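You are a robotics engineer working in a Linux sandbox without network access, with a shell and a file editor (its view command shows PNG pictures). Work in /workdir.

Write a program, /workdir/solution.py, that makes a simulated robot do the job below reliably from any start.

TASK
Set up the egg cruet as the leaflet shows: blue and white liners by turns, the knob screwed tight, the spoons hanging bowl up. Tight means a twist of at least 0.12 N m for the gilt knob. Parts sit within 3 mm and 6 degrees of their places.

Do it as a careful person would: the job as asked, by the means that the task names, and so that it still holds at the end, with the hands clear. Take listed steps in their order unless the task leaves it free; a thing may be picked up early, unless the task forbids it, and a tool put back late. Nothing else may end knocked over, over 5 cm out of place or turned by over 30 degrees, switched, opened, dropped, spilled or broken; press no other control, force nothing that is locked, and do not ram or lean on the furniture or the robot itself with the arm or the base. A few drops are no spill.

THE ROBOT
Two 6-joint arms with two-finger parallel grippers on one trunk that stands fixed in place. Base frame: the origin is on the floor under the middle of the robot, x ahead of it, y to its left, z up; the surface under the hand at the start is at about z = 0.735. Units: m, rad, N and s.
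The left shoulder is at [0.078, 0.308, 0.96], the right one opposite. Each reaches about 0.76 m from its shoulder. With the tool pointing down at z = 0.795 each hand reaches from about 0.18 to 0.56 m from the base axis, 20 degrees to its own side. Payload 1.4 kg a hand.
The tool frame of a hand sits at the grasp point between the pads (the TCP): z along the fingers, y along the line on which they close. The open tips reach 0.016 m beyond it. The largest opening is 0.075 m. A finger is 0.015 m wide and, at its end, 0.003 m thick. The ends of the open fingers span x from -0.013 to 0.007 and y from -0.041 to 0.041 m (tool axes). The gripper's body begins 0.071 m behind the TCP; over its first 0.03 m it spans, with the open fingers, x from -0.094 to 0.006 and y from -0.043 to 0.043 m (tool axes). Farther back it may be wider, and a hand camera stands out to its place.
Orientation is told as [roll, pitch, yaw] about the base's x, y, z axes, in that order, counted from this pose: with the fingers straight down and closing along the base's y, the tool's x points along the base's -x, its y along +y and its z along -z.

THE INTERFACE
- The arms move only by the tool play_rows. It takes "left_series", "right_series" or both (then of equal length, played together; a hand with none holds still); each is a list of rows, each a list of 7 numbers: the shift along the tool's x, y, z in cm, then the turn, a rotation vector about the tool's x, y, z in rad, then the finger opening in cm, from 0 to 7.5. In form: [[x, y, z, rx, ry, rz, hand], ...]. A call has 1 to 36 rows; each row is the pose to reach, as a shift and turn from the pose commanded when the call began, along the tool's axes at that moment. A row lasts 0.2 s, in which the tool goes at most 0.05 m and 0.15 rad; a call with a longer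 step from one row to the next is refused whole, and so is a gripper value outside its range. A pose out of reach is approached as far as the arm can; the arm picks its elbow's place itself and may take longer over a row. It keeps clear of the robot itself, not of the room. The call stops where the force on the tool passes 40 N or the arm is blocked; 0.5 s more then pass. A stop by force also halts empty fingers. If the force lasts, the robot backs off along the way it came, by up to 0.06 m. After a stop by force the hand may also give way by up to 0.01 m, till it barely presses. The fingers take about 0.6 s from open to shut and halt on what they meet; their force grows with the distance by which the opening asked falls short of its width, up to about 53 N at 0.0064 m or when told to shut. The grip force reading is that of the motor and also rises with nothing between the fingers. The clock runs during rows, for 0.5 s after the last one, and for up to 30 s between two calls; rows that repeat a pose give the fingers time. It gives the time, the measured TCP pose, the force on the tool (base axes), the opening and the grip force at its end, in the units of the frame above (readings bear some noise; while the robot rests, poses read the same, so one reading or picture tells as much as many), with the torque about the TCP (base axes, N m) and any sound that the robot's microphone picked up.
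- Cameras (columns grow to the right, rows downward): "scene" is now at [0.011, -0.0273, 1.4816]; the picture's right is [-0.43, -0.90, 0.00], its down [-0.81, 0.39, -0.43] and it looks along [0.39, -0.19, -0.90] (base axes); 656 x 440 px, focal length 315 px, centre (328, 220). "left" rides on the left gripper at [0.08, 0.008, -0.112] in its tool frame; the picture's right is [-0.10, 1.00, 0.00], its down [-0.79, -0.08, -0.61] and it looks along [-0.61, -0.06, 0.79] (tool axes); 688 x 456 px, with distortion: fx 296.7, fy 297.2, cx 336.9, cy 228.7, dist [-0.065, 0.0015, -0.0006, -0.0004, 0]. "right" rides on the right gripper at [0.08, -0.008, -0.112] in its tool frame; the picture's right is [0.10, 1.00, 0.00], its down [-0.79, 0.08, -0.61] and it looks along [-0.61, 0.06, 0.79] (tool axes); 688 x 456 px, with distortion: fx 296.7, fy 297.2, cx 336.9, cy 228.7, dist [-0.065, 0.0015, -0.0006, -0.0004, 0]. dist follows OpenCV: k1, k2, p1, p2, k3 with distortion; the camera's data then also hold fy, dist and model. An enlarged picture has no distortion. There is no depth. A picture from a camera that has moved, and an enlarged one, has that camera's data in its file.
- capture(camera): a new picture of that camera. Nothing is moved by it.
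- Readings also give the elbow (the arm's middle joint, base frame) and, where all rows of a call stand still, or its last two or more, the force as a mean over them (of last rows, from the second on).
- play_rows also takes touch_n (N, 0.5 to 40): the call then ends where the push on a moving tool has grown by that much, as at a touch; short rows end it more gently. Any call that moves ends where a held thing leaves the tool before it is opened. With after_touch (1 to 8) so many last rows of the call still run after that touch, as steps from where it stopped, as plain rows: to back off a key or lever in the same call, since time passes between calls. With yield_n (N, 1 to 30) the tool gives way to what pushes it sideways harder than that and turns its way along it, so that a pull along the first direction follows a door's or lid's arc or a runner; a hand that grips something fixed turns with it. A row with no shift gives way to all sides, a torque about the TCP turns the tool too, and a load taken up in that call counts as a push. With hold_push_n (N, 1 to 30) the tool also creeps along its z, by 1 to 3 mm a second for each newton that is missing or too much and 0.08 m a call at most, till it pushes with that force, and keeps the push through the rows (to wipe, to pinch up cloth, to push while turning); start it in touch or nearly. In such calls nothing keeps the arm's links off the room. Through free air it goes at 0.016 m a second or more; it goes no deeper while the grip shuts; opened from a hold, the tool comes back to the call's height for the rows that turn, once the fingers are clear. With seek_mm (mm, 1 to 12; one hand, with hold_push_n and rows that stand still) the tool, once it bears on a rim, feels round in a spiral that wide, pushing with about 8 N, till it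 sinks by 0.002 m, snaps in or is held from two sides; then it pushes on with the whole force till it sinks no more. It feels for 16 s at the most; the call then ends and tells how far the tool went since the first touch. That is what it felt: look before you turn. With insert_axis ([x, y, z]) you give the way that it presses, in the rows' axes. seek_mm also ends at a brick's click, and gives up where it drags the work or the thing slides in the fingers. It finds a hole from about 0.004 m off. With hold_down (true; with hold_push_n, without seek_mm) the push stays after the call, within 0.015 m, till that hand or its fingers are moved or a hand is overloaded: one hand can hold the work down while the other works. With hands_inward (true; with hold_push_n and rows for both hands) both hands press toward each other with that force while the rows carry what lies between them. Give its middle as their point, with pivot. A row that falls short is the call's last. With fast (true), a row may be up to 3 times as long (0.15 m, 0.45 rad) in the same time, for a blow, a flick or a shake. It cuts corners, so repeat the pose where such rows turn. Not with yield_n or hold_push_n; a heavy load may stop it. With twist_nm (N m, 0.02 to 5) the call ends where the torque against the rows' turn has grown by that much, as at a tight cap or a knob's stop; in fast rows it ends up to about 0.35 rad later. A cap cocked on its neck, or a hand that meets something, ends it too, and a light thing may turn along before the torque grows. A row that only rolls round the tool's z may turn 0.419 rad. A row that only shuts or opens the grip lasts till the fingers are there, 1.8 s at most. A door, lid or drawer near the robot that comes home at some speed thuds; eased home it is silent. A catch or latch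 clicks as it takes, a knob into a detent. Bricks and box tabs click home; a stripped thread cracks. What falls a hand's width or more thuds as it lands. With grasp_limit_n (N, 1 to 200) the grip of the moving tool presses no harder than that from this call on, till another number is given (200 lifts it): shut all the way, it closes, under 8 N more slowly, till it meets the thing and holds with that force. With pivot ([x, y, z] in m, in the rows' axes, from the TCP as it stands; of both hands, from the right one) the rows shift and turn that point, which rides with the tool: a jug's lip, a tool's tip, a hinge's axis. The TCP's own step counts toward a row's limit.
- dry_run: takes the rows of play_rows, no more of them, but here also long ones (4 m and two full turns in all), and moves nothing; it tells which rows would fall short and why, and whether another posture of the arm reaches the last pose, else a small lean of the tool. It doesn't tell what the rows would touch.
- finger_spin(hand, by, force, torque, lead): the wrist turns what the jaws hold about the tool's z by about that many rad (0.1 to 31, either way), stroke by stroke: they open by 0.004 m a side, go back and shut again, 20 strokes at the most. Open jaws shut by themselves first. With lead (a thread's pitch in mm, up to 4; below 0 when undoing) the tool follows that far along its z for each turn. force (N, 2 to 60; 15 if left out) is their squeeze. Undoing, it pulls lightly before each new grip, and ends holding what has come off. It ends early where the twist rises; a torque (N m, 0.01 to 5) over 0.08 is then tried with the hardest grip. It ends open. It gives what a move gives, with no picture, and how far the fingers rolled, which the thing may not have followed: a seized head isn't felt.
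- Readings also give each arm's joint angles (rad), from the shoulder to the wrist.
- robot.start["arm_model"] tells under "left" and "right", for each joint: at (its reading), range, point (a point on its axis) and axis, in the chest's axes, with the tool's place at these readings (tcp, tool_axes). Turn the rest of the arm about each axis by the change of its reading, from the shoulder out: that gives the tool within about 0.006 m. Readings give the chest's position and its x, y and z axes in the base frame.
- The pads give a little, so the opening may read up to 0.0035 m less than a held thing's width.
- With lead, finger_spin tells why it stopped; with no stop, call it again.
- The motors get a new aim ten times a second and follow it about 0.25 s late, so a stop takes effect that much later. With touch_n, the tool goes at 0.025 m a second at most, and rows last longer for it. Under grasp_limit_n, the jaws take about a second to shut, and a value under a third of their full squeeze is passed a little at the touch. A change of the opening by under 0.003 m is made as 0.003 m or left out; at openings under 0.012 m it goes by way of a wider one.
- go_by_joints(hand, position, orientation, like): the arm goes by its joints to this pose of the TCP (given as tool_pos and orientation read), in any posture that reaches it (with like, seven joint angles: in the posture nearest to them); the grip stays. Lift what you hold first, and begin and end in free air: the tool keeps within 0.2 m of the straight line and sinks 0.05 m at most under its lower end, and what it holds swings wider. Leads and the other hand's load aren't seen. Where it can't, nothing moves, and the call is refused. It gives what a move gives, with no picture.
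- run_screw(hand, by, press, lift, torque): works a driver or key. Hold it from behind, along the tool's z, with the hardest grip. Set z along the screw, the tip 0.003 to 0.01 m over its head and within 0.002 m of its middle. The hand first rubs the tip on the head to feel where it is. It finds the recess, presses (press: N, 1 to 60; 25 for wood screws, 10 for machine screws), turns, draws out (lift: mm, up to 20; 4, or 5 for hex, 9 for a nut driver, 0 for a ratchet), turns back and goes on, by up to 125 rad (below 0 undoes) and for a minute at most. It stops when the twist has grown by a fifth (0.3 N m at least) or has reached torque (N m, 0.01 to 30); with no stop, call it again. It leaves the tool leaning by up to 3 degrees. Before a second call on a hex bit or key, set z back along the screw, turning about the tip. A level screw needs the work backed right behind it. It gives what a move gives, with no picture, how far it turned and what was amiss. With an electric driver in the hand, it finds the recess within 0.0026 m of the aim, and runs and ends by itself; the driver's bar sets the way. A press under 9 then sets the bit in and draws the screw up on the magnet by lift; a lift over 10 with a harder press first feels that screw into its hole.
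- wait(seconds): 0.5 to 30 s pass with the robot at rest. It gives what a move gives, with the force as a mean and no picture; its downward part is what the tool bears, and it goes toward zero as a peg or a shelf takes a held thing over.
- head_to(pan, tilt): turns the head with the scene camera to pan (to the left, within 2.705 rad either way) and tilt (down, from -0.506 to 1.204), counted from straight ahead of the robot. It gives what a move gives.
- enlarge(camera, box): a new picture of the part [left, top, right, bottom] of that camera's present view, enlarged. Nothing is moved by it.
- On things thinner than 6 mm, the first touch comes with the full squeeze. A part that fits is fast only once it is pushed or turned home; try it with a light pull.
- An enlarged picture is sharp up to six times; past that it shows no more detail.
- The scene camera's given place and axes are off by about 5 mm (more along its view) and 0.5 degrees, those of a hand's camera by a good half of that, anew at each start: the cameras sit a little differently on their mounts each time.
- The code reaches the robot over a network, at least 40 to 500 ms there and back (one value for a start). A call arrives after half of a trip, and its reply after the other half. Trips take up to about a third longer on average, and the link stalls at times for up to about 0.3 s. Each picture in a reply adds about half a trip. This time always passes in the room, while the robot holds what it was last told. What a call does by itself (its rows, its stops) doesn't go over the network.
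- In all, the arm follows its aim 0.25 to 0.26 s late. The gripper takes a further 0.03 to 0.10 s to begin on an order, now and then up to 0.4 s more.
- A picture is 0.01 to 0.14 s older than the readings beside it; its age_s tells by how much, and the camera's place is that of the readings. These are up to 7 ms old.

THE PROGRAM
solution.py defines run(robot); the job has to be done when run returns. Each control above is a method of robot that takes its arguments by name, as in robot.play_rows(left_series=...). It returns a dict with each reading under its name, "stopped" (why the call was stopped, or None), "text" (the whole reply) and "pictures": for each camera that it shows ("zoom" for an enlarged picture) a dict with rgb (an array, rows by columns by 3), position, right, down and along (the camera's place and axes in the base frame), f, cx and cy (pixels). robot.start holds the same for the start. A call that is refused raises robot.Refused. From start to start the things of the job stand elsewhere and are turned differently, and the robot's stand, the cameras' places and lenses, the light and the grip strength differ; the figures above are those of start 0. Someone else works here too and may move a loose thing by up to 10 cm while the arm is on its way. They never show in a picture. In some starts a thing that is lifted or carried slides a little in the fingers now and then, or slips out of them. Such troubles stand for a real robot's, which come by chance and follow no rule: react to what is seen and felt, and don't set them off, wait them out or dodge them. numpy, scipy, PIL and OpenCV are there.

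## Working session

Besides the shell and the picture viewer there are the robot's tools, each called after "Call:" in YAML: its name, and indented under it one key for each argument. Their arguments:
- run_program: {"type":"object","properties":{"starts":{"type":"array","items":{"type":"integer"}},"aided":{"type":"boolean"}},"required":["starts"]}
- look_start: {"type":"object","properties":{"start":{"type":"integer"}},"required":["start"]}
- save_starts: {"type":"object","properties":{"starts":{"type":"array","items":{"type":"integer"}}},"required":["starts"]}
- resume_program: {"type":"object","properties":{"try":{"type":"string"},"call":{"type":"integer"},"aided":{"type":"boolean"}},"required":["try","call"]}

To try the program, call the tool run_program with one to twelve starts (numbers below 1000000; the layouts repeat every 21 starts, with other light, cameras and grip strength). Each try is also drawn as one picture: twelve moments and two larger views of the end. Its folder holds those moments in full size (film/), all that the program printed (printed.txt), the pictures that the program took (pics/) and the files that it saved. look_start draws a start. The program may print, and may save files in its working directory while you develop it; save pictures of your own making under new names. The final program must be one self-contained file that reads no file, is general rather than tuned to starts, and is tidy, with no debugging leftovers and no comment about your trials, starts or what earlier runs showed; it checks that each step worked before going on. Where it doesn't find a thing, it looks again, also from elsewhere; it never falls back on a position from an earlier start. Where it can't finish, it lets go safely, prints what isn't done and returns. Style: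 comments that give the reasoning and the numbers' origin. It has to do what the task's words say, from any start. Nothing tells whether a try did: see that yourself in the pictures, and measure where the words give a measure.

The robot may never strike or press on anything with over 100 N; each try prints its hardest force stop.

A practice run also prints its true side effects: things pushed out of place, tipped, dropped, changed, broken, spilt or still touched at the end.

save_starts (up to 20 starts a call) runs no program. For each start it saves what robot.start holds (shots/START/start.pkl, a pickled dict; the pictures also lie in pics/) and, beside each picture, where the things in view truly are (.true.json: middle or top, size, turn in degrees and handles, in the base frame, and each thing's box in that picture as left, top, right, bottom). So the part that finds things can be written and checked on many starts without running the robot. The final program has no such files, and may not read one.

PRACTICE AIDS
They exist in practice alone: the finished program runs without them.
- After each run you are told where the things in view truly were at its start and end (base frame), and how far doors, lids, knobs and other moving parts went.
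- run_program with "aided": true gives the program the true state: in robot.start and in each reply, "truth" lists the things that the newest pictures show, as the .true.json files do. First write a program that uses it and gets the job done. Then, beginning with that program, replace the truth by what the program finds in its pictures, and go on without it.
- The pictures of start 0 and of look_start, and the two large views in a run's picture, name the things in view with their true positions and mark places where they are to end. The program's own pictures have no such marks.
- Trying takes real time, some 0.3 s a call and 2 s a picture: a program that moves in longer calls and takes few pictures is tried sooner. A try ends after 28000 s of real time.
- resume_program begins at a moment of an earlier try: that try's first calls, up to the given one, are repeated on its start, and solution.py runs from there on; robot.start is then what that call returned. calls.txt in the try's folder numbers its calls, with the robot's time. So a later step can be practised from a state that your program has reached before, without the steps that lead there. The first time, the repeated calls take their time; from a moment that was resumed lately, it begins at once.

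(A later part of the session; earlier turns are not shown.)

```bash
cd /workdir; cat src/f_plan.py
```

```text
# ---------------------------------------------------------------- choosing hand and grip

PAD = np.array([-1, 0, 10]) * MM  # the middle of the pads' last 12 mm, in the tool frame
TIP_CORNERS = np.array([[-5, 0, 16], [7, 0, 16]]) * MM
WRIST = np.array([-44, 0, -220]) * MM
KNOB_WIDTH, BOWL_DEPTH = 27 * MM, 4.5 * MM  # across the knob's head, and between a spoon's faces
JAW_PLAY = 14 * MM  # the jaws come down this much wider than the thing
HOVER = 35 * MM  # from this high over a grip the camera sees the whole thing, and no finger is near it

# A grip closes across the thing's axis. It is pitched against that axis and turned about it.
PITCHES = np.arange(-180, 180, 5) * DEG
STEP = 15 * DEG
TURNS = spun(np.arange(24) * STEP)

# What each of the TURNS costs, with one row for each way in which the thing can sit in the jaws.
ROUND = np.zeros((1, 24))
SIXFOLD = np.where(np.arange(24) % 4 == np.arange(4)[:, None], 0, np.inf)
# A spoon's bowl is held by its edges (rows 0 and 2) or, more firmly, by its faces. Those turn into
# line with the pads from 30 degrees off. The leaflet shows all hollows facing outward.
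OFF_LINE = np.abs(wrap(np.arange(24) - 6 * np.arange(4)[:, None], 24))
SPOON_TAKING = np.where(OFF_LINE <= [[0], [2], [0], [2]],
                        0.03 * OFF_LINE ** 2 + [[0.3], [0], [0.3], [0]], np.inf)
SPOON_SETTING = np.where(OFF_LINE == 0, 0, 0.7 + 0.03 * OFF_LINE)

# widths: between the pads, for each row; height: of PAD on the axis; lowest: the tips stay above it;
# squeeze: in N
Handling = namedtuple("Handling", "widths height lowest squeeze taking setting")
LINER_HANDLING = Handling([41.2 * MM], 30 * MM, 23 * MM, 20, ROUND, ROUND)
HANDLING = {
    CUP: Handling([45.2 * MM], 36 * MM, 0.0, 25, ROUND, ROUND),
    BLUE_LINER: LINER_HANDLING,
    WHITE_LINER: LINER_HANDLING,
    RING: Handling([28 * MM] * 4, 13 * MM, 8 * MM, 40, SIXFOLD, SIXFOLD),
    KNOB: Handling([41.2 * MM], 27 * MM, 0.0, 45, ROUND, ROUND),
    SPOON: Handling([22 * MM, BOWL_DEPTH] * 2, 95 * MM, 0.0, 25, SPOON_TAKING, SPOON_SETTING),
}

# The pitches (degrees) between which the camera sees a part's foot meet its seat: below them the
# fingers hide it, above them the view is too flat, or the tip of a spoon is out of the picture.
SEEN_FROM = {SPOON: (-17, 52), KNOB: (-7, 72)}

# Where a part is or is to go: its pose, how far it rises to come clear, and the seat if it is one.
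Place = namedtuple("Place", "pose entry seat")
# grip: the tool's pose in the thing's frame; end_cost: the part of the cost that falls on the place
Plan = namedtuple("Plan", "cost end_cost arm thing grip place")


def grip_at(shape, pitch):
    """The tool's pose on an upright thing, closing along its y and pitched about that line."""
    handling, R = HANDLING[shape], leaning(0, pitch)
    below = -((TIP_CORNERS - PAD) @ R[2]).min()
    return pose(max(handling.height, handling.lowest + below) * UP - R @ PAD, R)


@cache
def all_grips(shape):
    """By pitch and turn. After the pitches come two grips on the ends, for a thing that lies
    crosswise so far out that the fingers have to point at it."""
    grips = [grip_at(shape, pitch) for pitch in PITCHES]
    for way in (1, -1) if shape is not SPOON else ():
        R = leaning(0, np.pi / 2) @ turn(way * np.pi / 2 * UP)
        grips.append(pose(shape.cloud[:, 2].max() / 2 * UP - R @ PAD, R))
    return TURNS[None] @ np.array(grips)[:, None]


def pose_costs(arm, width, tools, entry, terrain, margin=3 * MM):
    """How good each tool pose is to come down to from above `entry`: inf if it can't be done. Far
    from things and from the end of reach is good, and so are level jaws and a straight wrist."""
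    costs = np.full(tools.shape[:-2], np.inf)
    fine = (np.abs(tools[..., 2, 1]) < 0.3) & (tools[..., 2, 2] < -0.35)
    if fine.any():
        raised = tools[fine]
        raised[:, 2, 3] += max(entry + 0.015, HOVER)
        (q, low), (_, high) = arm.chain.inverse(tools[fine]), arm.chain.inverse(raised)
        reserve = np.minimum(low, high)
        costs[fine] = (np.exp(-np.maximum(reserve, 0) / (8 * MM)) + 3 * raised[:, 2, 1] ** 2
                       + 0.6 * (1 + raised[:, 2, 2]) + 0.02 * q[:, 5] ** 2
                       + 0.05 * (q[:, 4] - np.pi / 2) ** 2 + np.where(reserve > margin, 0, np.inf))
    fine = np.isfinite(costs)
    if fine.any():
        room = terrain.room(tools[fine], hand_cloud(round((width + JAW_PLAY) / MM)))
        costs[fine] += np.where(room > max(margin, 0), 3 * crowding(room), np.inf)
    return costs


def grip_costs(arms, shape, place, terrain):
    """The cost of each grip on a thing at this place, by arm, pitch, row and turn."""
    tools, widths = place.pose @ all_grips(shape), HANDLING[shape].widths
    costs = {width: [pose_costs(arm, width, tools, place.entry, terrain) for arm in arms]
             for width in set(widths)}
    costs = np.stack([costs[width] for width in widths], 2)
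    if place.seat:
        grips = all_grips(shape)[:, 0]
        pitches = np.arctan2(grips[:, 0, 2], -grips[:, 2, 2])
        low, high = np.multiply(SEEN_FROM.get(shape, (-42, 67)), DEG)
        extreme = np.abs(2 * pitches - low - high) / (high - low)
        costs += np.where(extreme < 1, 0.7 * extreme ** 4, np.inf)[:, None, None]
    return costs


def move_costs(shape, starts, ends):
    """For each pair of places, given by their grip costs, the cost of the best grip for both."""
    starts, ends = ((np.array(costs) + extra).min(-1).reshape(len(costs), -1) for costs, extra
                    in ((starts, HANDLING[shape].taking), (ends, HANDLING[shape].setting)))
    return (starts[:, None] + ends).min(2)


def best_plan(arms, thing, start, end, place):
    handling = HANDLING[thing.shape]
    end = (end + handling.setting).min(-1)
    costs = start + handling.taking + end[..., None]
    arm, pitch, row, turn_ = np.unravel_index(np.argmin(costs), costs.shape)
    return Plan(costs.min(), end[arm, pitch, row], arms[arm], thing,
                all_grips(thing.shape)[pitch, turn_], place)


class Planner:
    """Finds the next move. Each move takes one part and sets it down, in one grip."""

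    DETOUR = 2.0  # what a second move costs: as much as passing 2 mm from a thing

    def __init__(self, scene, arms):
        self.scene, self.arms, self.random = scene, arms, np.random.default_rng(0)

    def terrain(self, *without):
        return Terrain([thing for thing in self.scene.things if thing not in without],
                       self.scene.middle[2])

    def terrain_for(self, arm):
        """All things, and the other hand."""
        hands = [Thing(hand_shape(60), other.tool) for other in self.arms if other is not arm]
        return Terrain(self.scene.things + hands, self.scene.middle[2])

    def terrain_at(self, T):
        """All but a part at T and what it is in or on, which the fingers are meant to come close to."""
        return self.terrain(*[thing for thing in self.scene.things
                              if flat(thing.pose[:3, 3] - T[:3, 3]) < 0.012])

    def place_of(self, thing):
        return Place(thing.pose, self.terrain(thing).depth(carry(thing.pose, thing.shape.cloud)), None)

    def places(self, seats):
        return [Place(self.scene.pose_on(seat), seat.entry, seat) for seat in seats]

    def spare_places(self, shape, tilt=LYING):
        """Ways to put the part down on the mat. The knob is too top-heavy to be stood up there."""
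        upright = [] if shape in (KNOB, SPOON) else [resting(shape, 0, 0)]
        lying = [] if shape is RING else [resting(shape, tilt, k * np.pi / 4) for k in range(8)]
        return [Place(shifted(T, spot), 0.0, None)
                for spot in self.scene.free_spots(5) for T in upright + lying]

    def costs_at(self, shape, place):
        terrain = self.terrain_at(place.pose)
        lowest = carry(place.pose, shape.cloud)[:, 2].min()  # beside the mat the table is lower
        terrain.floor = np.clip(lowest, terrain.floor + TABLE - MAT, terrain.floor)
        return grip_costs(self.arms, shape, place, terrain)

    def next_move(self, seats, whim):
        """Pairs the loose parts with the seats and picks a pair. `whim` is how much
        chance may weigh in, so that a move that has failed is not tried the same way for ever."""
        shapes, plans, stuck = dict.fromkeys(seat.shape for seat in seats), [], []
        loose = self.scene.loose(*shapes)  # one that has fallen onto the stand is in the way: it goes first
        loose = [thing for thing in loose if flat(thing.middle - self.scene.middle) < 0.11] or loose
        for shape in shapes:
            things = [thing for thing in loose if thing.shape is shape]
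            if not things:
                continue
            goals = self.places([seat for seat in seats if seat.shape is shape])
            starts = [self.costs_at(shape, self.place_of(thing)) for thing in things]
            for start in starts:
                start += whim * sum(self.random.random(size) for size in np.diag(start.shape).clip(1))
            ends = [self.costs_at(shape, goal) for goal in goals]
            costs = move_costs(shape, starts, ends)
            ways = [[flat(thing.middle - goal.pose[:3, 3]) ** 2 for goal in goals] for thing in things]
            for i, j in zip(*linear_sum_assignment(np.minimum(costs, 20) + ways)):
                plans.append(best_plan(self.arms, things[i], starts[i], ends[j], goals[j]))
                stuck.append((things[i], starts[i], ends))
        if not plans:
            raise NotFound(f"no {seats[0].shape.name} is to be seen")
        easy = [plan for plan in plans if plan.cost < 2 * self.DETOUR + 2 * whim]
        if easy:  # as the work goes on, parts get easier to take and seats harder to get at
            return min(easy, key=lambda plan: plan.cost - 2 * plan.end_cost)
        best = min(plans + [self.detour(*case) for case in stuck], key=lambda plan: plan.cost)
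        if not np.isfinite(best.cost):
            raise Trouble(f"no hand can bring the {best.thing.shape.name} to its place")
        return best

    def detour(self, thing, start, ends):
        """The first move of the best way by up to three stops on the mat, where the part can be
        taken anew: from another side or by the other hand."""
        shape, places, terrain = thing.shape, self.spare_places(thing.shape), self.terrain(thing)
        stops = [grip_costs(self.arms, shape, place, terrain) for place in places]
        between, rest = move_costs(shape, stops, stops), move_costs(shape, stops, ends).min(1)
        for _ in range(2):
            rest = np.minimum(rest, (between + rest).min(1) + self.DETOUR)
        costs = move_costs(shape, [start], stops)[0] + rest + self.DETOUR
        k = np.argmin(costs)
        return best_plan(self.arms, thing, start, stops[k], places[k])._replace(cost=costs[k])

    def stroke(self, thing, angle):
        """For turning a seated part about its axis: the arm, the grip to begin with, and how much of the
        angle it can do in one go. A pitch of 10 degrees or so keeps the arm nearly still, and the camera
        off the cups. A spoon is taken by the faces of its bowl."""
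        shape, way = thing.shape, 1 if angle > 0 else -1
        costs = self.costs_at(shape, Place(thing.pose, 0.0, thing.seat))[:, :len(PITCHES), -1]
        costs += ((PITCHES - 12 * DEG) / (20 * DEG))[:, None] ** 2
        taking = np.where(OFF_LINE[1::2].min(0) == 0, 0, np.inf) if shape is SPOON else 0
        ahead = [np.roll(costs, -way * k, -1) for k in range(max(round(abs(angle) / STEP), 1) + 1)]
        costs = np.array([taking + np.mean(ahead[:k + 1], 0) - 0.3 * k for k in range(1, len(ahead))])
        if not np.isfinite(costs).any():
            raise Trouble(f"no hand can turn the {shape.name}")
        last, arm, pitch, first = np.unravel_index(np.argmin(costs), costs.shape)
        return self.arms[arm], all_grips(shape)[pitch, first], way * (last + 1) * STEP
```

```bash
cd /workdir; cat src/e_arm.py; cat src/z_dev.py
```

```text
# ---------------------------------------------------------------- keeping clear

class Terrain:
    """The heights of all things over a grid. Each counts as solid down to the table, so that
    whatever is clear of it at one height is clear all the way up."""

    CELL, LAYERS = 2 * MM, 14
    CORNER, SIZE = np.array([-0.2, -0.9]), (650, 900)

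    def __init__(self, things, floor):
        self.floor = floor
        heights = np.zeros(self.SIZE, np.float32)
        for thing in things:
            points = carry(thing.pose, thing.shape.cloud)
            np.maximum.at(heights.ravel(), self.cells(points), np.float32(points[:, 2]))
        layers = []
        for k in range(self.LAYERS):  # crosses and squares by turns widen it evenly all round
            form = cv2.MORPH_CROSS if k % 2 else cv2.MORPH_RECT
            heights = cv2.dilate(heights, cv2.getStructuringElement(form, (3, 3))) + self.CELL
            layers.append(heights.ravel())
        self.layers = np.stack(layers, 1)

    def cells(self, points):
        index = ((points[..., :2] - self.CORNER) / self.CELL).astype(int)
        return np.ravel_multi_index((index[..., 0], index[..., 1]), self.SIZE, mode="clip")

    def depth(self, points):
        """How far the points have to rise to be clear of all things."""
        return max(0.0, float(np.max(self.layers[self.cells(points), 0] - points[:, 2])))

    def room(self, poses, cloud):
        """For each pose of the cloud, its least distance from the things (up to 28 mm) and from the
        floor. What lies at or beyond the TCP is meant to come near the floor."""
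        points = cloud @ poses[:, :3, :3].transpose(0, 2, 1) + poses[:, None, :3, 3]
        free = (points[..., 2:] > self.layers[self.cells(points)]).all(1).sum(1) * self.CELL
        above = points[..., 2] - self.floor + np.where(cloud[:, 2] > -0.012, 0.012, 0)
        return np.minimum(free, above.min(1))


@cache
def hand_cloud(millimetres):
    """Points on the hand, closer together on the fingers, which pass nearest to things."""
    coarse, fine = (hand_shape(millimetres).surface(spacing) for spacing in (0.016, 0.006))
    return np.vstack([coarse, fine[fine[:, 2] > -0.035]])


def crowding(room):
    """The cost of passing this near to a thing: the hand's place is sure to a few mm only."""
    return np.exp(-room / (5 * MM))


# ---------------------------------------------------------------- one arm with its hand and camera

class Arm:
    """Moves one hand in the world's frame. The joints' readings are off by constant angles, and the
    camera sits a little askew; both are worked out from sightings of known points."""

    # Expected errors: six joints, the arm's footing (shift and tilt), the camera (shift and turn).
    ERRORS = np.r_[[0.04] * 6, [8 * MM] * 3, [0.005] * 3, [3 * MM] * 3, [0.005] * 3]
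    TRAIL = np.array([2.8, 5.5, 2.0, 2.4, 3.3, 3.0]) * 1e-3  # rad: how far friction leaves each joint behind

    def __init__(self, robot, side):
        self.robot, self.side, start = robot, side, robot.start
        self.model = self.chain = Chain(start, side)
        self.lens, self.way = start["pictures"][side], 1 if side == "left" else -1
        self.load, self.load_width = None, 0.0  # the thing in the fingers, posed in the tool frame
        self.read(start)
        self.aim, self.lead, self.opening = self.q, 0.0, min(self.width, 0.075)
        self.told_mount = self.mount = inv(self.model.forward(self.q)[0]) @ camera_of(self.lens)
        self.came_at = 0.0  # the time at the end of its last travel
        self.errors, self.sightings, self.seen_tcp = np.zeros(len(self.ERRORS)), [], None

    def read(self, reply):
        axes = Rotation.from_euler("xyz", reply[self.side + "_orientation"]).as_matrix()
        self.q = self.model.postures(pose(reply[self.side + "_tool_pos"], axes @ FINGERS_DOWN))[0][0]
        self.width, self.reply = reply[self.side + "_grip_width"], reply

    @property
    def tool(self):
        return self.chain.forward(self.q)[0]

    @property
    def aimed(self):
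        return self.chain.forward(self.aim)[0]

    @property
    def solids(self):
        """What of the hand can hide things from its camera: the fingers."""
        return hand_shape(round(self.width / MM)).at(self.tool)[len(PALM):]

    # ------------------------------------------------------------ seeing and calibrating

    def look(self, points, margin=0.01):
        """An enlargement of the hand camera's picture round the points."""
        seen = carry(inv(self.tool @ self.mount), points)
        slopes, spare = seen[:, :2] / seen[:, 2:], margin / seen[:, 2:]
        slopes = np.clip(np.vstack([slopes - spare, slopes + spare]), -1.2, 1.2)
        slopes *= 1 + self.lens["dist"][0] * np.sum(slopes ** 2, 1, keepdims=True)
        picture = enlargement(self.robot, self.side, self.lens, slopes)
        self.q = self.model.postures(camera_of(picture) @ inv(self.told_mount))[0][0]
        return View(picture, self.tool @ self.mount)

    def with_errors(self, errors):
        centre = pose(self.model.points[0])
        footing = centre @ nudged(np.eye(4), errors[6:12]) @ inv(centre)
        return Chain(self.robot.start, self.side, errors[:6], footing), nudged(self.told_mount, errors[12:])

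    def calibrate(self, seen=(), true=(), spread=1.0 * MM):
        """Learns that the points which the camera now places at `seen` really lie at `true`."""
        for a, b in zip(seen, true):
            self.sightings.append((self.q, carry(inv(self.tool @ self.mount), a), b, spread))
        q, seen, true, spread = map(np.array, zip(*self.sightings))

        def misses(scaled):
            chain, mount = self.with_errors(scaled * self.ERRORS)
            cameras = chain.forward(q) @ mount
            miss = (cameras[:, :3, :3] @ seen[..., None])[..., 0] + cameras[:, :3, 3] - true
            tcp = [] if self.seen_tcp is None else carry(mount, self.seen_tcp) / (0.1 * MM)
            return np.r_[(miss / spread[:, None]).ravel(), tcp, scaled]

        self.errors = self.ERRORS * least_squares(misses, self.errors / self.ERRORS, loss="soft_l1",
                                                  f_scale=2, max_nfev=30).x
        self.chain, self.mount = self.with_errors(self.errors)

    # ------------------------------------------------------------ moving

    def rows(self, postures):
        """The postures as the robot takes them: counted from the pose last commanded."""
        poses = inv(self.model.forward(self.aim + self.lead)[0]) @ self.model.forward(postures)
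        openings = np.full(len(poses), self.opening)
        return np.c_[100 * poses[:, :3, 3], rotvec(poses[:, :3, :3]), 100 * openings].tolist()

    def play(self, postures, step, **options):
        """Plays a path of postures in rows of at most `step` (m), gently at both ends. Each joint is
        led by as much as it trails through friction. Gives the reason of a stop."""
        postures = np.vstack([self.aim, postures])
        path = self.model.forward(postures)
        moves = np.array([difference(b, a) for a, b in zip(path, path[1:])])
        lengths = np.r_[0, np.cumsum(np.maximum(np.linalg.norm(moves[:, :3], axis=1) / step,
                                                np.linalg.norm(moves[:, 3:], axis=1) / 0.11) + 1e-9)]
        count = int(np.ceil(lengths[-1]))
        marks = np.r_[0.35, np.arange(1, count), count - 0.35, count] * lengths[-1] / count
        rows = np.transpose([np.interp(marks, lengths, joint) for joint in postures.T])
        for part in np.array_split(rows, -(-len(rows) // 36)):
            aim, lead, led = self.aim, self.lead, []
            for q in part:
                kept = np.exp(-np.abs(q - aim) / 0.003)
                aim, lead = q, kept * lead + (1 - kept) * self.TRAIL * np.sign(q - aim)
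                led.append(aim + lead)
            self.read(self.robot.play_rows(**{self.side + "_series": self.rows(led)}, **options))
            short = "out of reach" in self.reply["text"]
            # After a stop or a row that has fallen short, the robot aims at where it is.
            self.aim, self.lead = (self.q, 0.0) if self.reply["stopped"] or short else (aim, lead)
            if self.load and self.width < 0.4 * self.load_width:
                name, self.load = self.load.shape.name, None
                raise Trouble(f"the {name} has slipped out of the fingers")
            if short:
                raise Trouble(f"the {self.side} arm has not got as far as it should")
            if self.reply["stopped"]:
                break
        return self.reply["stopped"]

    def line(self, start, goal):
        """Postures along the straight way from one pose to another, as far as they are in reach."""
        change = difference(goal, start)
        count = int(max(np.linalg.norm(change[:3]) / 0.01, np.linalg.norm(change[3:]) / 0.08)) + 1
        return self.chain.inverse([nudged(start, change * (k + 1) / count) for k in range(count)])[0]

    def glide(self, goal, step=0.012, **options):
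        return self.play(self.line(self.aimed, goal), step, **options)

    def sink(self, goal, step=0.008, **options):
        """A short move that makes up for the miss that the hand has now, as from a load's weight."""
        return self.glide(nudged(goal, difference(self.aimed, self.tool)), step, **options)

    def jaws(self, opening, **options):
        self.opening = float(np.clip(opening, 0, 0.075))
        row = [0.0] * 6 + [self.opening * 100]
        self.read(self.robot.play_rows(**{self.side + "_series": [row]}, **options))

    def lower(self, goal):
        """Sinks to the goal or till something bears; gives the height that is left. The arm is soft
        (1 N per mm or less), so missing by a cm presses gently. Its friction may feel like a touch,
        so one stop does not count."""
        if self.sink(goal, 0.004, touch_n=18):
            self.sink(goal, 0.004, touch_n=18)
        return self.tool[2, 3] - goal[2, 3]

    def rise(self, height, step=0.008):
        """Goes straight up, and makes up for it if a load drags the hand down. A load that hardly comes
        along is held fast, as the knob is by its thread; it is let go before the stand gets dragged."""
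        start, goal = self.tool, shifted(self.tool, height * UP)
        self.glide(goal, step)
        if self.load and (self.tool - start)[2, 3] < 0.3 * height:
            name, self.load = self.load.shape.name, None
            self.glide(start, step)
            raise Trouble(f"the {name} is held fast")
        if self.tool[2, 3] < goal[2, 3] - 5 * MM:
            self.sink(goal, step)

    def swing(self, axis, grip, angles, **options):
        """Turns the hand, which has the pose `grip` in the frame `axis`, about that frame's z."""
        offset = difference(self.aimed, self.tool)
        path = [nudged(T, offset) for T in axis @ spun(angles) @ grip]
        return self.play(self.chain.inverse(path)[0], 0.01, **options)

    def route(self, goal, terrain):
        """Postures that go up, across by the joints, and down to the goal, as high as the things in
        between call for."""
        cloud = hand_cloud(round(max(self.width, self.opening) / MM))
        if self.load:
            cloud = np.vstack([cloud, carry(self.load.pose, self.load.shape.cloud[::15])])

        def column(T, rise):  # near the end of reach it bends, and may then come near to things
            postures = self.line(T, shifted(T, rise * UP))
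            poses = self.chain.forward(postures)
            bent = flat(poses[:, :3, 3] - T[:3, 3]) > 3 * MM
            return rise, postures, terrain.room(poses, cloud)[bent].min(initial=1)

        ups, downs = ([column(T, rise) for rise in (0.0, 0.025, 0.055, 0.09, 0.13, 0.18)]
                      for T in (self.aimed, goal))
        lowest, path = np.inf, None
        for (rise, up, up_room), (fall, down, down_room) in product(ups, downs[1:]):
            cost = 3 * (rise + fall)
            if cost < lowest:
                across = np.linspace(up[-1], down[-1], 30)
                rooms = terrain.room(self.chain.forward(across), cloud)
                least = min(rooms.min(), up_room, down_room)
                cost += 5 * crowding(rooms).mean() + 5 * crowding(least)
                if cost < lowest and least > 0:
                    lowest, path = cost, np.vstack([up, across, down[::-1], self.chain.inverse(goal)[0]])
        if path is None:
            raise Trouble(f"the {self.side} hand has no clear way")
        return path

    def sketch(self, goal, terrain):
        """A few postures along the route, as many as a dry run takes."""
        way = self.route(goal, terrain)
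        return way[np.linspace(0, len(way) - 1, 16).astype(int)]

    def can_travel(self, goal, terrain):
        """Only the robot knows where the arm would meet its body."""
        with suppress(Trouble):
            reply = self.robot.dry_run(**{self.side + "_series": self.rows(self.sketch(goal, terrain))})
            return "fall short" not in reply["text"]
        return False

    def travel(self, goal, terrain):
        stop = self.play(self.route(goal, terrain), 0.03)
        self.came_at = self.reply["time_s"]
        if stop:
            raise Trouble(f"the {self.side} hand was stopped on its way ({stop})")


def enlargement(robot, camera, lens, slopes):
    """The camera's picture enlarged round the given directions, but not past its sharpness."""
    size = np.array(lens["rgb"].shape[1::-1])
    pixels = np.clip(slopes * lens["f"] + [lens["cx"], lens["cy"]], 0, size)
    half = size / 2 * np.clip(np.max(np.ptp(pixels, axis=0) / size), 1 / 6, 1)
    middle = np.clip((pixels.min(0) + pixels.max(0)) / 2, half, size - half)
    corners = [int(round(v)) for v in (*(middle - half), *(middle + half))]
    return robot.enlarge(camera=camera, box=corners)["pictures"]["zoom"]


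# ================================================================ development only
import pickle, time, traceback
np.set_printoptions(precision=4, suppress=True, linewidth=170)
_LOG = open('log.txt', 'w'); _REC = []; _STATE = dict(depth=0, n=0, t0=time.time(), job=None)
def log(*a): print('[%3d %5.0f]' % (_STATE['n'], time.time() - _STATE['t0']), *a, file=_LOG, flush=True)
def ptxt(T): return '%s t%.1f y%.0f' % ((T[:3, 3] * 1000).round(1), tilt_of(T) / DEG, yaw_of(T) / DEG)
def dtxt(A, B): d = difference(A, B); return '%s %s' % ((d[:3] * 1000).round(1), (d[3:] / DEG).round(1))
def _registry():
    out = {}
    for name in ('STAND', 'CUP', 'BLUE_LINER', 'RING', 'KNOB', 'KNOB_HEAD', 'SPOON', 'RACK', 'LEAFLET', 'DECK'):
        for i, (s, _) in enumerate(globals()[name].pieces): out.setdefault(id(s), (name, i))
    for i, (s, _) in enumerate(hand_shape(0).pieces): out[id(s)] = ('hand', i)
    return out
_REG = _registry()
_view_init = View.__init__
def _vi(self, picture, camera): _view_init(self, picture, camera); self.picture = picture
View.__init__ = _vi
_locate_from = locate_from
def locate_from(sights, shape, guesses, window, spread, tries=3):
  m = _locate_from(sights, shape, guesses, window, spread, tries)
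  for view, others in sights:
    if view.size[0] < 700 and 'along' in view.picture:
        hand = view.camera[2, 3] < 1.3
        if not hasattr(view, 'jpg'): view.jpg = cv2.imencode('.jpg', view.picture['rgb'], [1, 97, cv2.IMWRITE_JPEG_SAMPLING_FACTOR, cv2.IMWRITE_JPEG_SAMPLING_FACTOR_444])[1]
        _REC.append(dict(n=_STATE['n'], jpg=view.jpg, lens={k: view.picture[k] for k in ('f', 'cx', 'cy')}, camera=view.camera.copy(), name=shape.name, hand=hand,
                         pieces=[(_REG.get(id(s)), T) for s, T in shape.pieces], guesses=np.array(guesses), window=window, spread=spread, tries=tries,
                         others=[(_REG.get(id(s)), T) for s, T in others], pose=m.pose, score=m.score, tag=_STATE.get('tag')))
        if hand: log('  #%d %s %.2f' % (len(_REC) - 1, shape.name, m.score), dtxt(m.pose, guesses[len(guesses) // 2]))
  return m
def _wrap(cls, name, after=None, before=None):
    f = getattr(cls, name)
    def g(self, *a, **k):
        if before: before(self, *a, **k)
        r = f(self, *a, **k)
        if after: after(self, r, *a, **k)
        return r
    setattr(cls, name, g)
def _moved(tag):
    return lambda s, r, goal, *a, **k: log(' ', tag, s.side[0], 'err', dtxt(s.tool, goal), 'F', s.reply[s.side + '_force'], 'w %.1f' % (s.width * 1000), s.reply['stopped'] or '')
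_wrap(Arm, 'sink', _moved('sink')); _wrap(Arm, 'rise', lambda s, r, h, *a: _moved('rise')(s, r, s.aimed)); _wrap(Arm, 'travel', _moved('travel'))
_LAG = []
_wrap(Arm, 'play', lambda s, r, *a, **k: _LAG.append((_STATE['n'], s.side, s.aim, s.lead, s.q, r, s.reply[s.side + '_force'], s.load is not None)))
_wrap(Arm, 'jaws', lambda s, r, *a, **k: log('  jaws', 'w %.1f' % (s.width * 1000), 'f', s.reply[s.side + '_grasp_force'], 'F', s.reply[s.side + '_force']))
_wrap(Job, 'calibrate', lambda s, r, arm: log('CAL', arm.side, (arm.errors[:6] / DEG).round(1), (arm.errors[6:9] * 1000).round(1), (arm.errors[12:15] * 1000).round(1)))
def _plan(s, p, *a, **k):
    _STATE['tag'] = 'take'
    log('TAKE', p.thing.shape.name, p.arm.side, 'cost %.2f' % p.cost, ptxt(p.thing.pose), 'turn %.0f' % (yaw_of(p.grip @ pose(rotation=FINGERS_DOWN)) / DEG),
        'pitch %.0f' % (np.arccos(np.clip(-p.grip[2, 2], -1, 1)) / DEG), '->', ptxt(p.place.pose), 'seat' if p.place.seat else 'RELAY')
_wrap(Job, 'take', before=_plan)
_wrap(Job, 'seat', None, lambda s, *a: _STATE.update(tag='seat'))
_wrap(Job, 'put_down', None, lambda s, *a: log('NOTE put down'))
_wrap(Arm, 'lower', lambda s, r, *a, **k: log('LEFT %.1f' % (r * 1000)))
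def _load_before(s, arm, *a): _STATE['held'] = arm.tool @ arm.load.pose
_wrap(Job, 'sight_load', lambda s, r, arm, *a: log('  HELD', dtxt(arm.tool @ arm.load.pose, _STATE['held']), 'firm %.2f' % _STATE['firm']), _load_before)
def _lined(s, tool, arm, helper, place, goal, aside): log('  LINED', dtxt(arm.tool @ arm.load.pose, tool @ arm.load.pose), 'target', dtxt(tool @ arm.load.pose, goal))
_wrap(Job, 'line_up', _lined)
_wrap(Job, 'insert', lambda s, r, *a: r or log('NOTE missed'))
def _entered(s, r, seat, T):
    ref = s.pose_on(seat) @ pose(mouth(seat.shape)); log('ENTER' if _STATE['tag'] != 'screw' else '  knob', seat.shape.name, 'ok' if r else 'OFF', dtxt(inv(ref) @ T @ pose(mouth(seat.shape)), np.eye(4)), 'firm %.2f' % _STATE['firm'], 'play %.1f' % (s.play / DEG))
_wrap(Scene, 'enter', _entered)
_wrap(Scene, 'turn_ring', lambda s, r, T: log('  play %.1f' % (s.play / DEG)))
_wrap(Arm, 'swing', lambda s, r, axis, grip, angles, **k: log('  swing %.0f' % (yaw_of(inv(axis) @ s.tool @ inv(grip)) / DEG), 'F', s.reply[s.side + '_force'], 'T', s.reply[s.side + '_torque'], (r or '')[:18]))
_wrap(Planner, 'stroke', lambda s, r, thing, angle: (_STATE.update(tag='screw' if thing.shape is KNOB else 'spin'), log('STROKE', thing.shape.name, r[0].side, 'pitch %.0f sweep %.0f of %.0f' % (np.arccos(-r[1][2, 2]) / DEG, r[2] / DEG, angle / DEG))))
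def _true_turn(scene, spoon):
    truth = _STATE.get('truth') or []
    truth = truth.get('things', []) if isinstance(truth, dict) else truth
    near = [t for t in truth if t['name'] == 'egg spoon' and flat(np.array(t['centre']) - spoon.middle) < 0.02]
    ring = [t['yaw'] for t in truth if t['name'] == 'spoon ring']
    return (near[0]['yaw'], near[0]['tilt'], ring) if near else None
def _hung(s, r, arm, spoon):
    t = _true_turn(s.scene, spoon); _REC[-1].update(true=t, nominal=s.scene.stand.pose @ spoon.seat.place, believed=spoon.pose, tool=arm.tool, side=arm.side)
    log('SPIN', [s is spoon.seat for s in SEATS].index(True) - 14, 'left %.1f' % (s.scene.turn_left(spoon) / DEG), 'yaw %.1f' % (yaw_of(spoon.pose) / DEG), 'hand %.1f' % (wrap(np.arctan2(arm.tool[1, 1], arm.tool[0, 1]) - yaw_of(r), np.pi) / DEG), 'true', t, 'score %.2f' % _REC[-1]['score'], '#%d' % (len(_REC) - 1))
_wrap(Job, 'sight_hanging', _hung)
_SHAPES = {s.name: s for s in (STAND, CUP, BLUE_LINER, WHITE_LINER, RING, KNOB, SPOON, RACK, LEAFLET, DECK)}
def _dump(job, *a):
    if _STATE.get('dumped'): return
    _STATE['dumped'] = True; sc = job.scene; log('NOTE dump at time', _STATE['reply'].get('time_s'))
    pickle.dump(dict(start=job.robot.start, scene={k: getattr(sc, k) for k in ('correction', 'lens', 'play', 'middle')},
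                     things=[(t.shape.name, t.pose, t.host and t.host.shape.name, t.seat and [s is t.seat for s in SEATS].index(True)) for t in sc.things],
                     arms=[{k: v for k, v in vars(a).items() if k not in ('robot', 'model', 'chain')} for a in job.arms]), open('state.pkl', 'wb'))
_wrap(Job, 'turn_spoon', None, _dump)
def restored(robot, path):
    d = pickle.load(open(path, 'rb')); robot.start = d['start']; job = Job(robot); sc = job.scene; vars(sc).update(d['scene']); job.tight = _STATE['dumped'] = True
    sc.things = [Thing(_SHAPES[n], T, h, None if k is None else SEATS[k]) for n, T, h, k in d['things']]
    by = {t.shape.name: t for t in sc.things}; sc.stand, sc.rack = by['stand'], by['rack']
    for t in sc.things: t.host = t.host and by[t.host]
    for a, v in zip(job.arms, d['arms']): vars(a).update(v); a.chain = a.with_errors(a.errors)[0]
    return job
_wrap(Job, 'grip_knob', lambda s, r, arm, knob, grip: log('  knob z %.1f' % (1000 * (knob.pose[2, 3] - s.scene.stand.pose[2, 3]))))
_wrap(Job, 'tighten', lambda s, r: log('NOTE tight z %.1f' % (1000 * (s.scene.seated(KNOB)[0].pose[2, 3] - s.scene.stand.pose[2, 3]))))
_locate = locate
def locate(view, shape, guesses, window, spread, others=(), tries=3):
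    m = _locate(view, shape, guesses, window, spread, others, tries)
    if tuple(window) == (3 * MM, 3 * MM, 0): log('  CHECK', shape.name, ptxt(guesses[0]), '%.2f' % m.score)
    return m
_across = fit_across
def fit_across(first, second, shape, T, spread):
    m = _across(first, second, shape, T, spread); v = second[0]
    _REC.append(dict(n=_STATE['n'], jpg=cv2.imencode('.jpg', v.picture['rgb'], [1, 97, cv2.IMWRITE_JPEG_SAMPLING_FACTOR, cv2.IMWRITE_JPEG_SAMPLING_FACTOR_444])[1], lens={k: v.picture[k] for k in ('f', 'cx', 'cy')}, camera=v.camera.copy(), name=shape.name, hand=True,
                     pieces=[(_REG.get(id(s)), P) for s, P in shape.pieces], guesses=np.array([T]), others=[(_REG.get(id(s)), P) for s, P in second[1]], pose=m.pose, score=m.score, tag='across', spread=spread))
    log('  #%d ACROSS %.2f' % (len(_REC) - 1, m.score), dtxt(m.pose, T)); return m
_wrap(Job, 'inspect', lambda s, r, *a: log('NOTE inspected', s.scene.things[-1].shape.name, ptxt(s.scene.things[-1].pose)), lambda s, sh, p: log('TAKE inspect left cost 0 %s turn 0 pitch 0' % (p * 1000).round()))
_all_round = locate_all_round
def locate_all_round(sights, shape, point, is_free):
    pickle.dump(dict(shape=shape.name, point=point, things=[(t.shape.name, t.pose) for t in _STATE['scene'].things], views=[(v.picture, v.camera, [(_REG.get(id(s)), T) for s, T in o]) for v, o in sights]), open('insp%d.pkl' % _STATE['n'], 'wb'))
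    return _all_round(sights, shape, point, is_free)
_wrap(Job, 'look_round', lambda s, r: log('NOTE looked round, missing', {k.name: v for k, v in s.scene.missing().items()}, 'loose', '; '.join(t.shape.name + ptxt(t.pose) for t in s.scene.loose(*KIT) if t not in _STATE['known'])), lambda s: log('TAKE look left cost 0 x turn 0 pitch 0'))
def _tiles(s, r):
    for x, y in product((-0.14, 0.02, 0.2), (-0.36, -0.12, 0.12, 0.36)): s.enlarged(s.middle + np.array(box((x - 0.07, x + 0.07), (y - 0.1, y + 0.1), (0,))))
    log('LAST')
_wrap(Scene, 'find_fixtures', _tiles)
_wrap(Job, 'sight_ring', lambda s, r, arm, drift, others: log('  ringyaw', arm.side, '%.1f' % (wrap(yaw_of(inv(drift @ s.scene.stand.pose) @ r), 60 * DEG) / DEG)))
_wrap(Job, 'call_helper', lambda s, r, arm, depth: log('  HELPER', r and 'across %.2f far %.2f' % (abs(unit((r.tool @ r.mount - arm.tool @ arm.load.pose)[:3, 3]) @ arm.tool[:3, 1]), np.linalg.norm((r.tool @ r.mount - arm.tool @ arm.load.pose)[:3, 3]))) or r or log('NOTE no helper'))
_fit = fit
def fit(sights, shape, T, reach, expected, spread):
    m = _fit(sights, shape, T, reach, expected, spread)
    if reach == 2 * MM: _STATE['firm'] = m.score

    if reach == 1.2 * MM:
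        _STATE['firm'] = max(m.score, _STATE['firm'] if _STATE.get('fT') is expected else 0); _STATE['fT'] = expected
    return m
_print = print
def print(*a, **k):
    _print(*a, **k)
    if 'file' not in k: log('NOTE', *a)
def _surveyed(s, r):
    _STATE['scene'] = s; log('  stand', ptxt(s.stand.pose)); old = _STATE.get('known', []); _STATE['known'] = list(s.things)
    log('SURVEY missing', {k.name: v for k, v in s.missing().items()}, 'new', '; '.join(t.shape.name + ptxt(t.pose) for t in s.loose(*KIT) if t not in old and (old or t.shape is KNOB or tilt_of(t.pose) > 0.1)), *(['traces', [(p * 1000).round()[:2] for p in s.traces]] if s.traces else []))
_wrap(Scene, 'survey', _surveyed)
class _Robot:
    def __init__(s, r): s.r = r; s.start = r.start; s.Refused = r.Refused
    def __getattr__(s, name):
        def f(**k):
            r = getattr(s.r, name)(**k); _STATE['n'] += name != 'dry_run'; _STATE['reply'] = r
            if _STATE['n'] > 1800: raise SystemExit('too many calls')
            if name == 'wait': log('NOTE wait', r['left_torque'][2], r['right_torque'][2])
            if r.get('truth'): _STATE['truth'] = r['truth']
            extra = [l for l in r['text'].split('\n') if any(w in l.lower() for w in ('sound', 'heard', 'short', 'slip', 'left the', 'touch', 'stop', 'sank', 'felt'))]
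            if extra: log('   TEXT', name, extra)
            return r
        return f
_run = run
def run(robot):
    try: (globals().get('experiment') or _run)(_Robot(robot))
    except Exception: log(traceback.format_exc()); print(traceback.format_exc()[-300:])
    finally: log('END'); pickle.dump(_REC, open('rec.pkl', 'wb')); pickle.dump(_LAG, open('lag.pkl', 'wb'))
```

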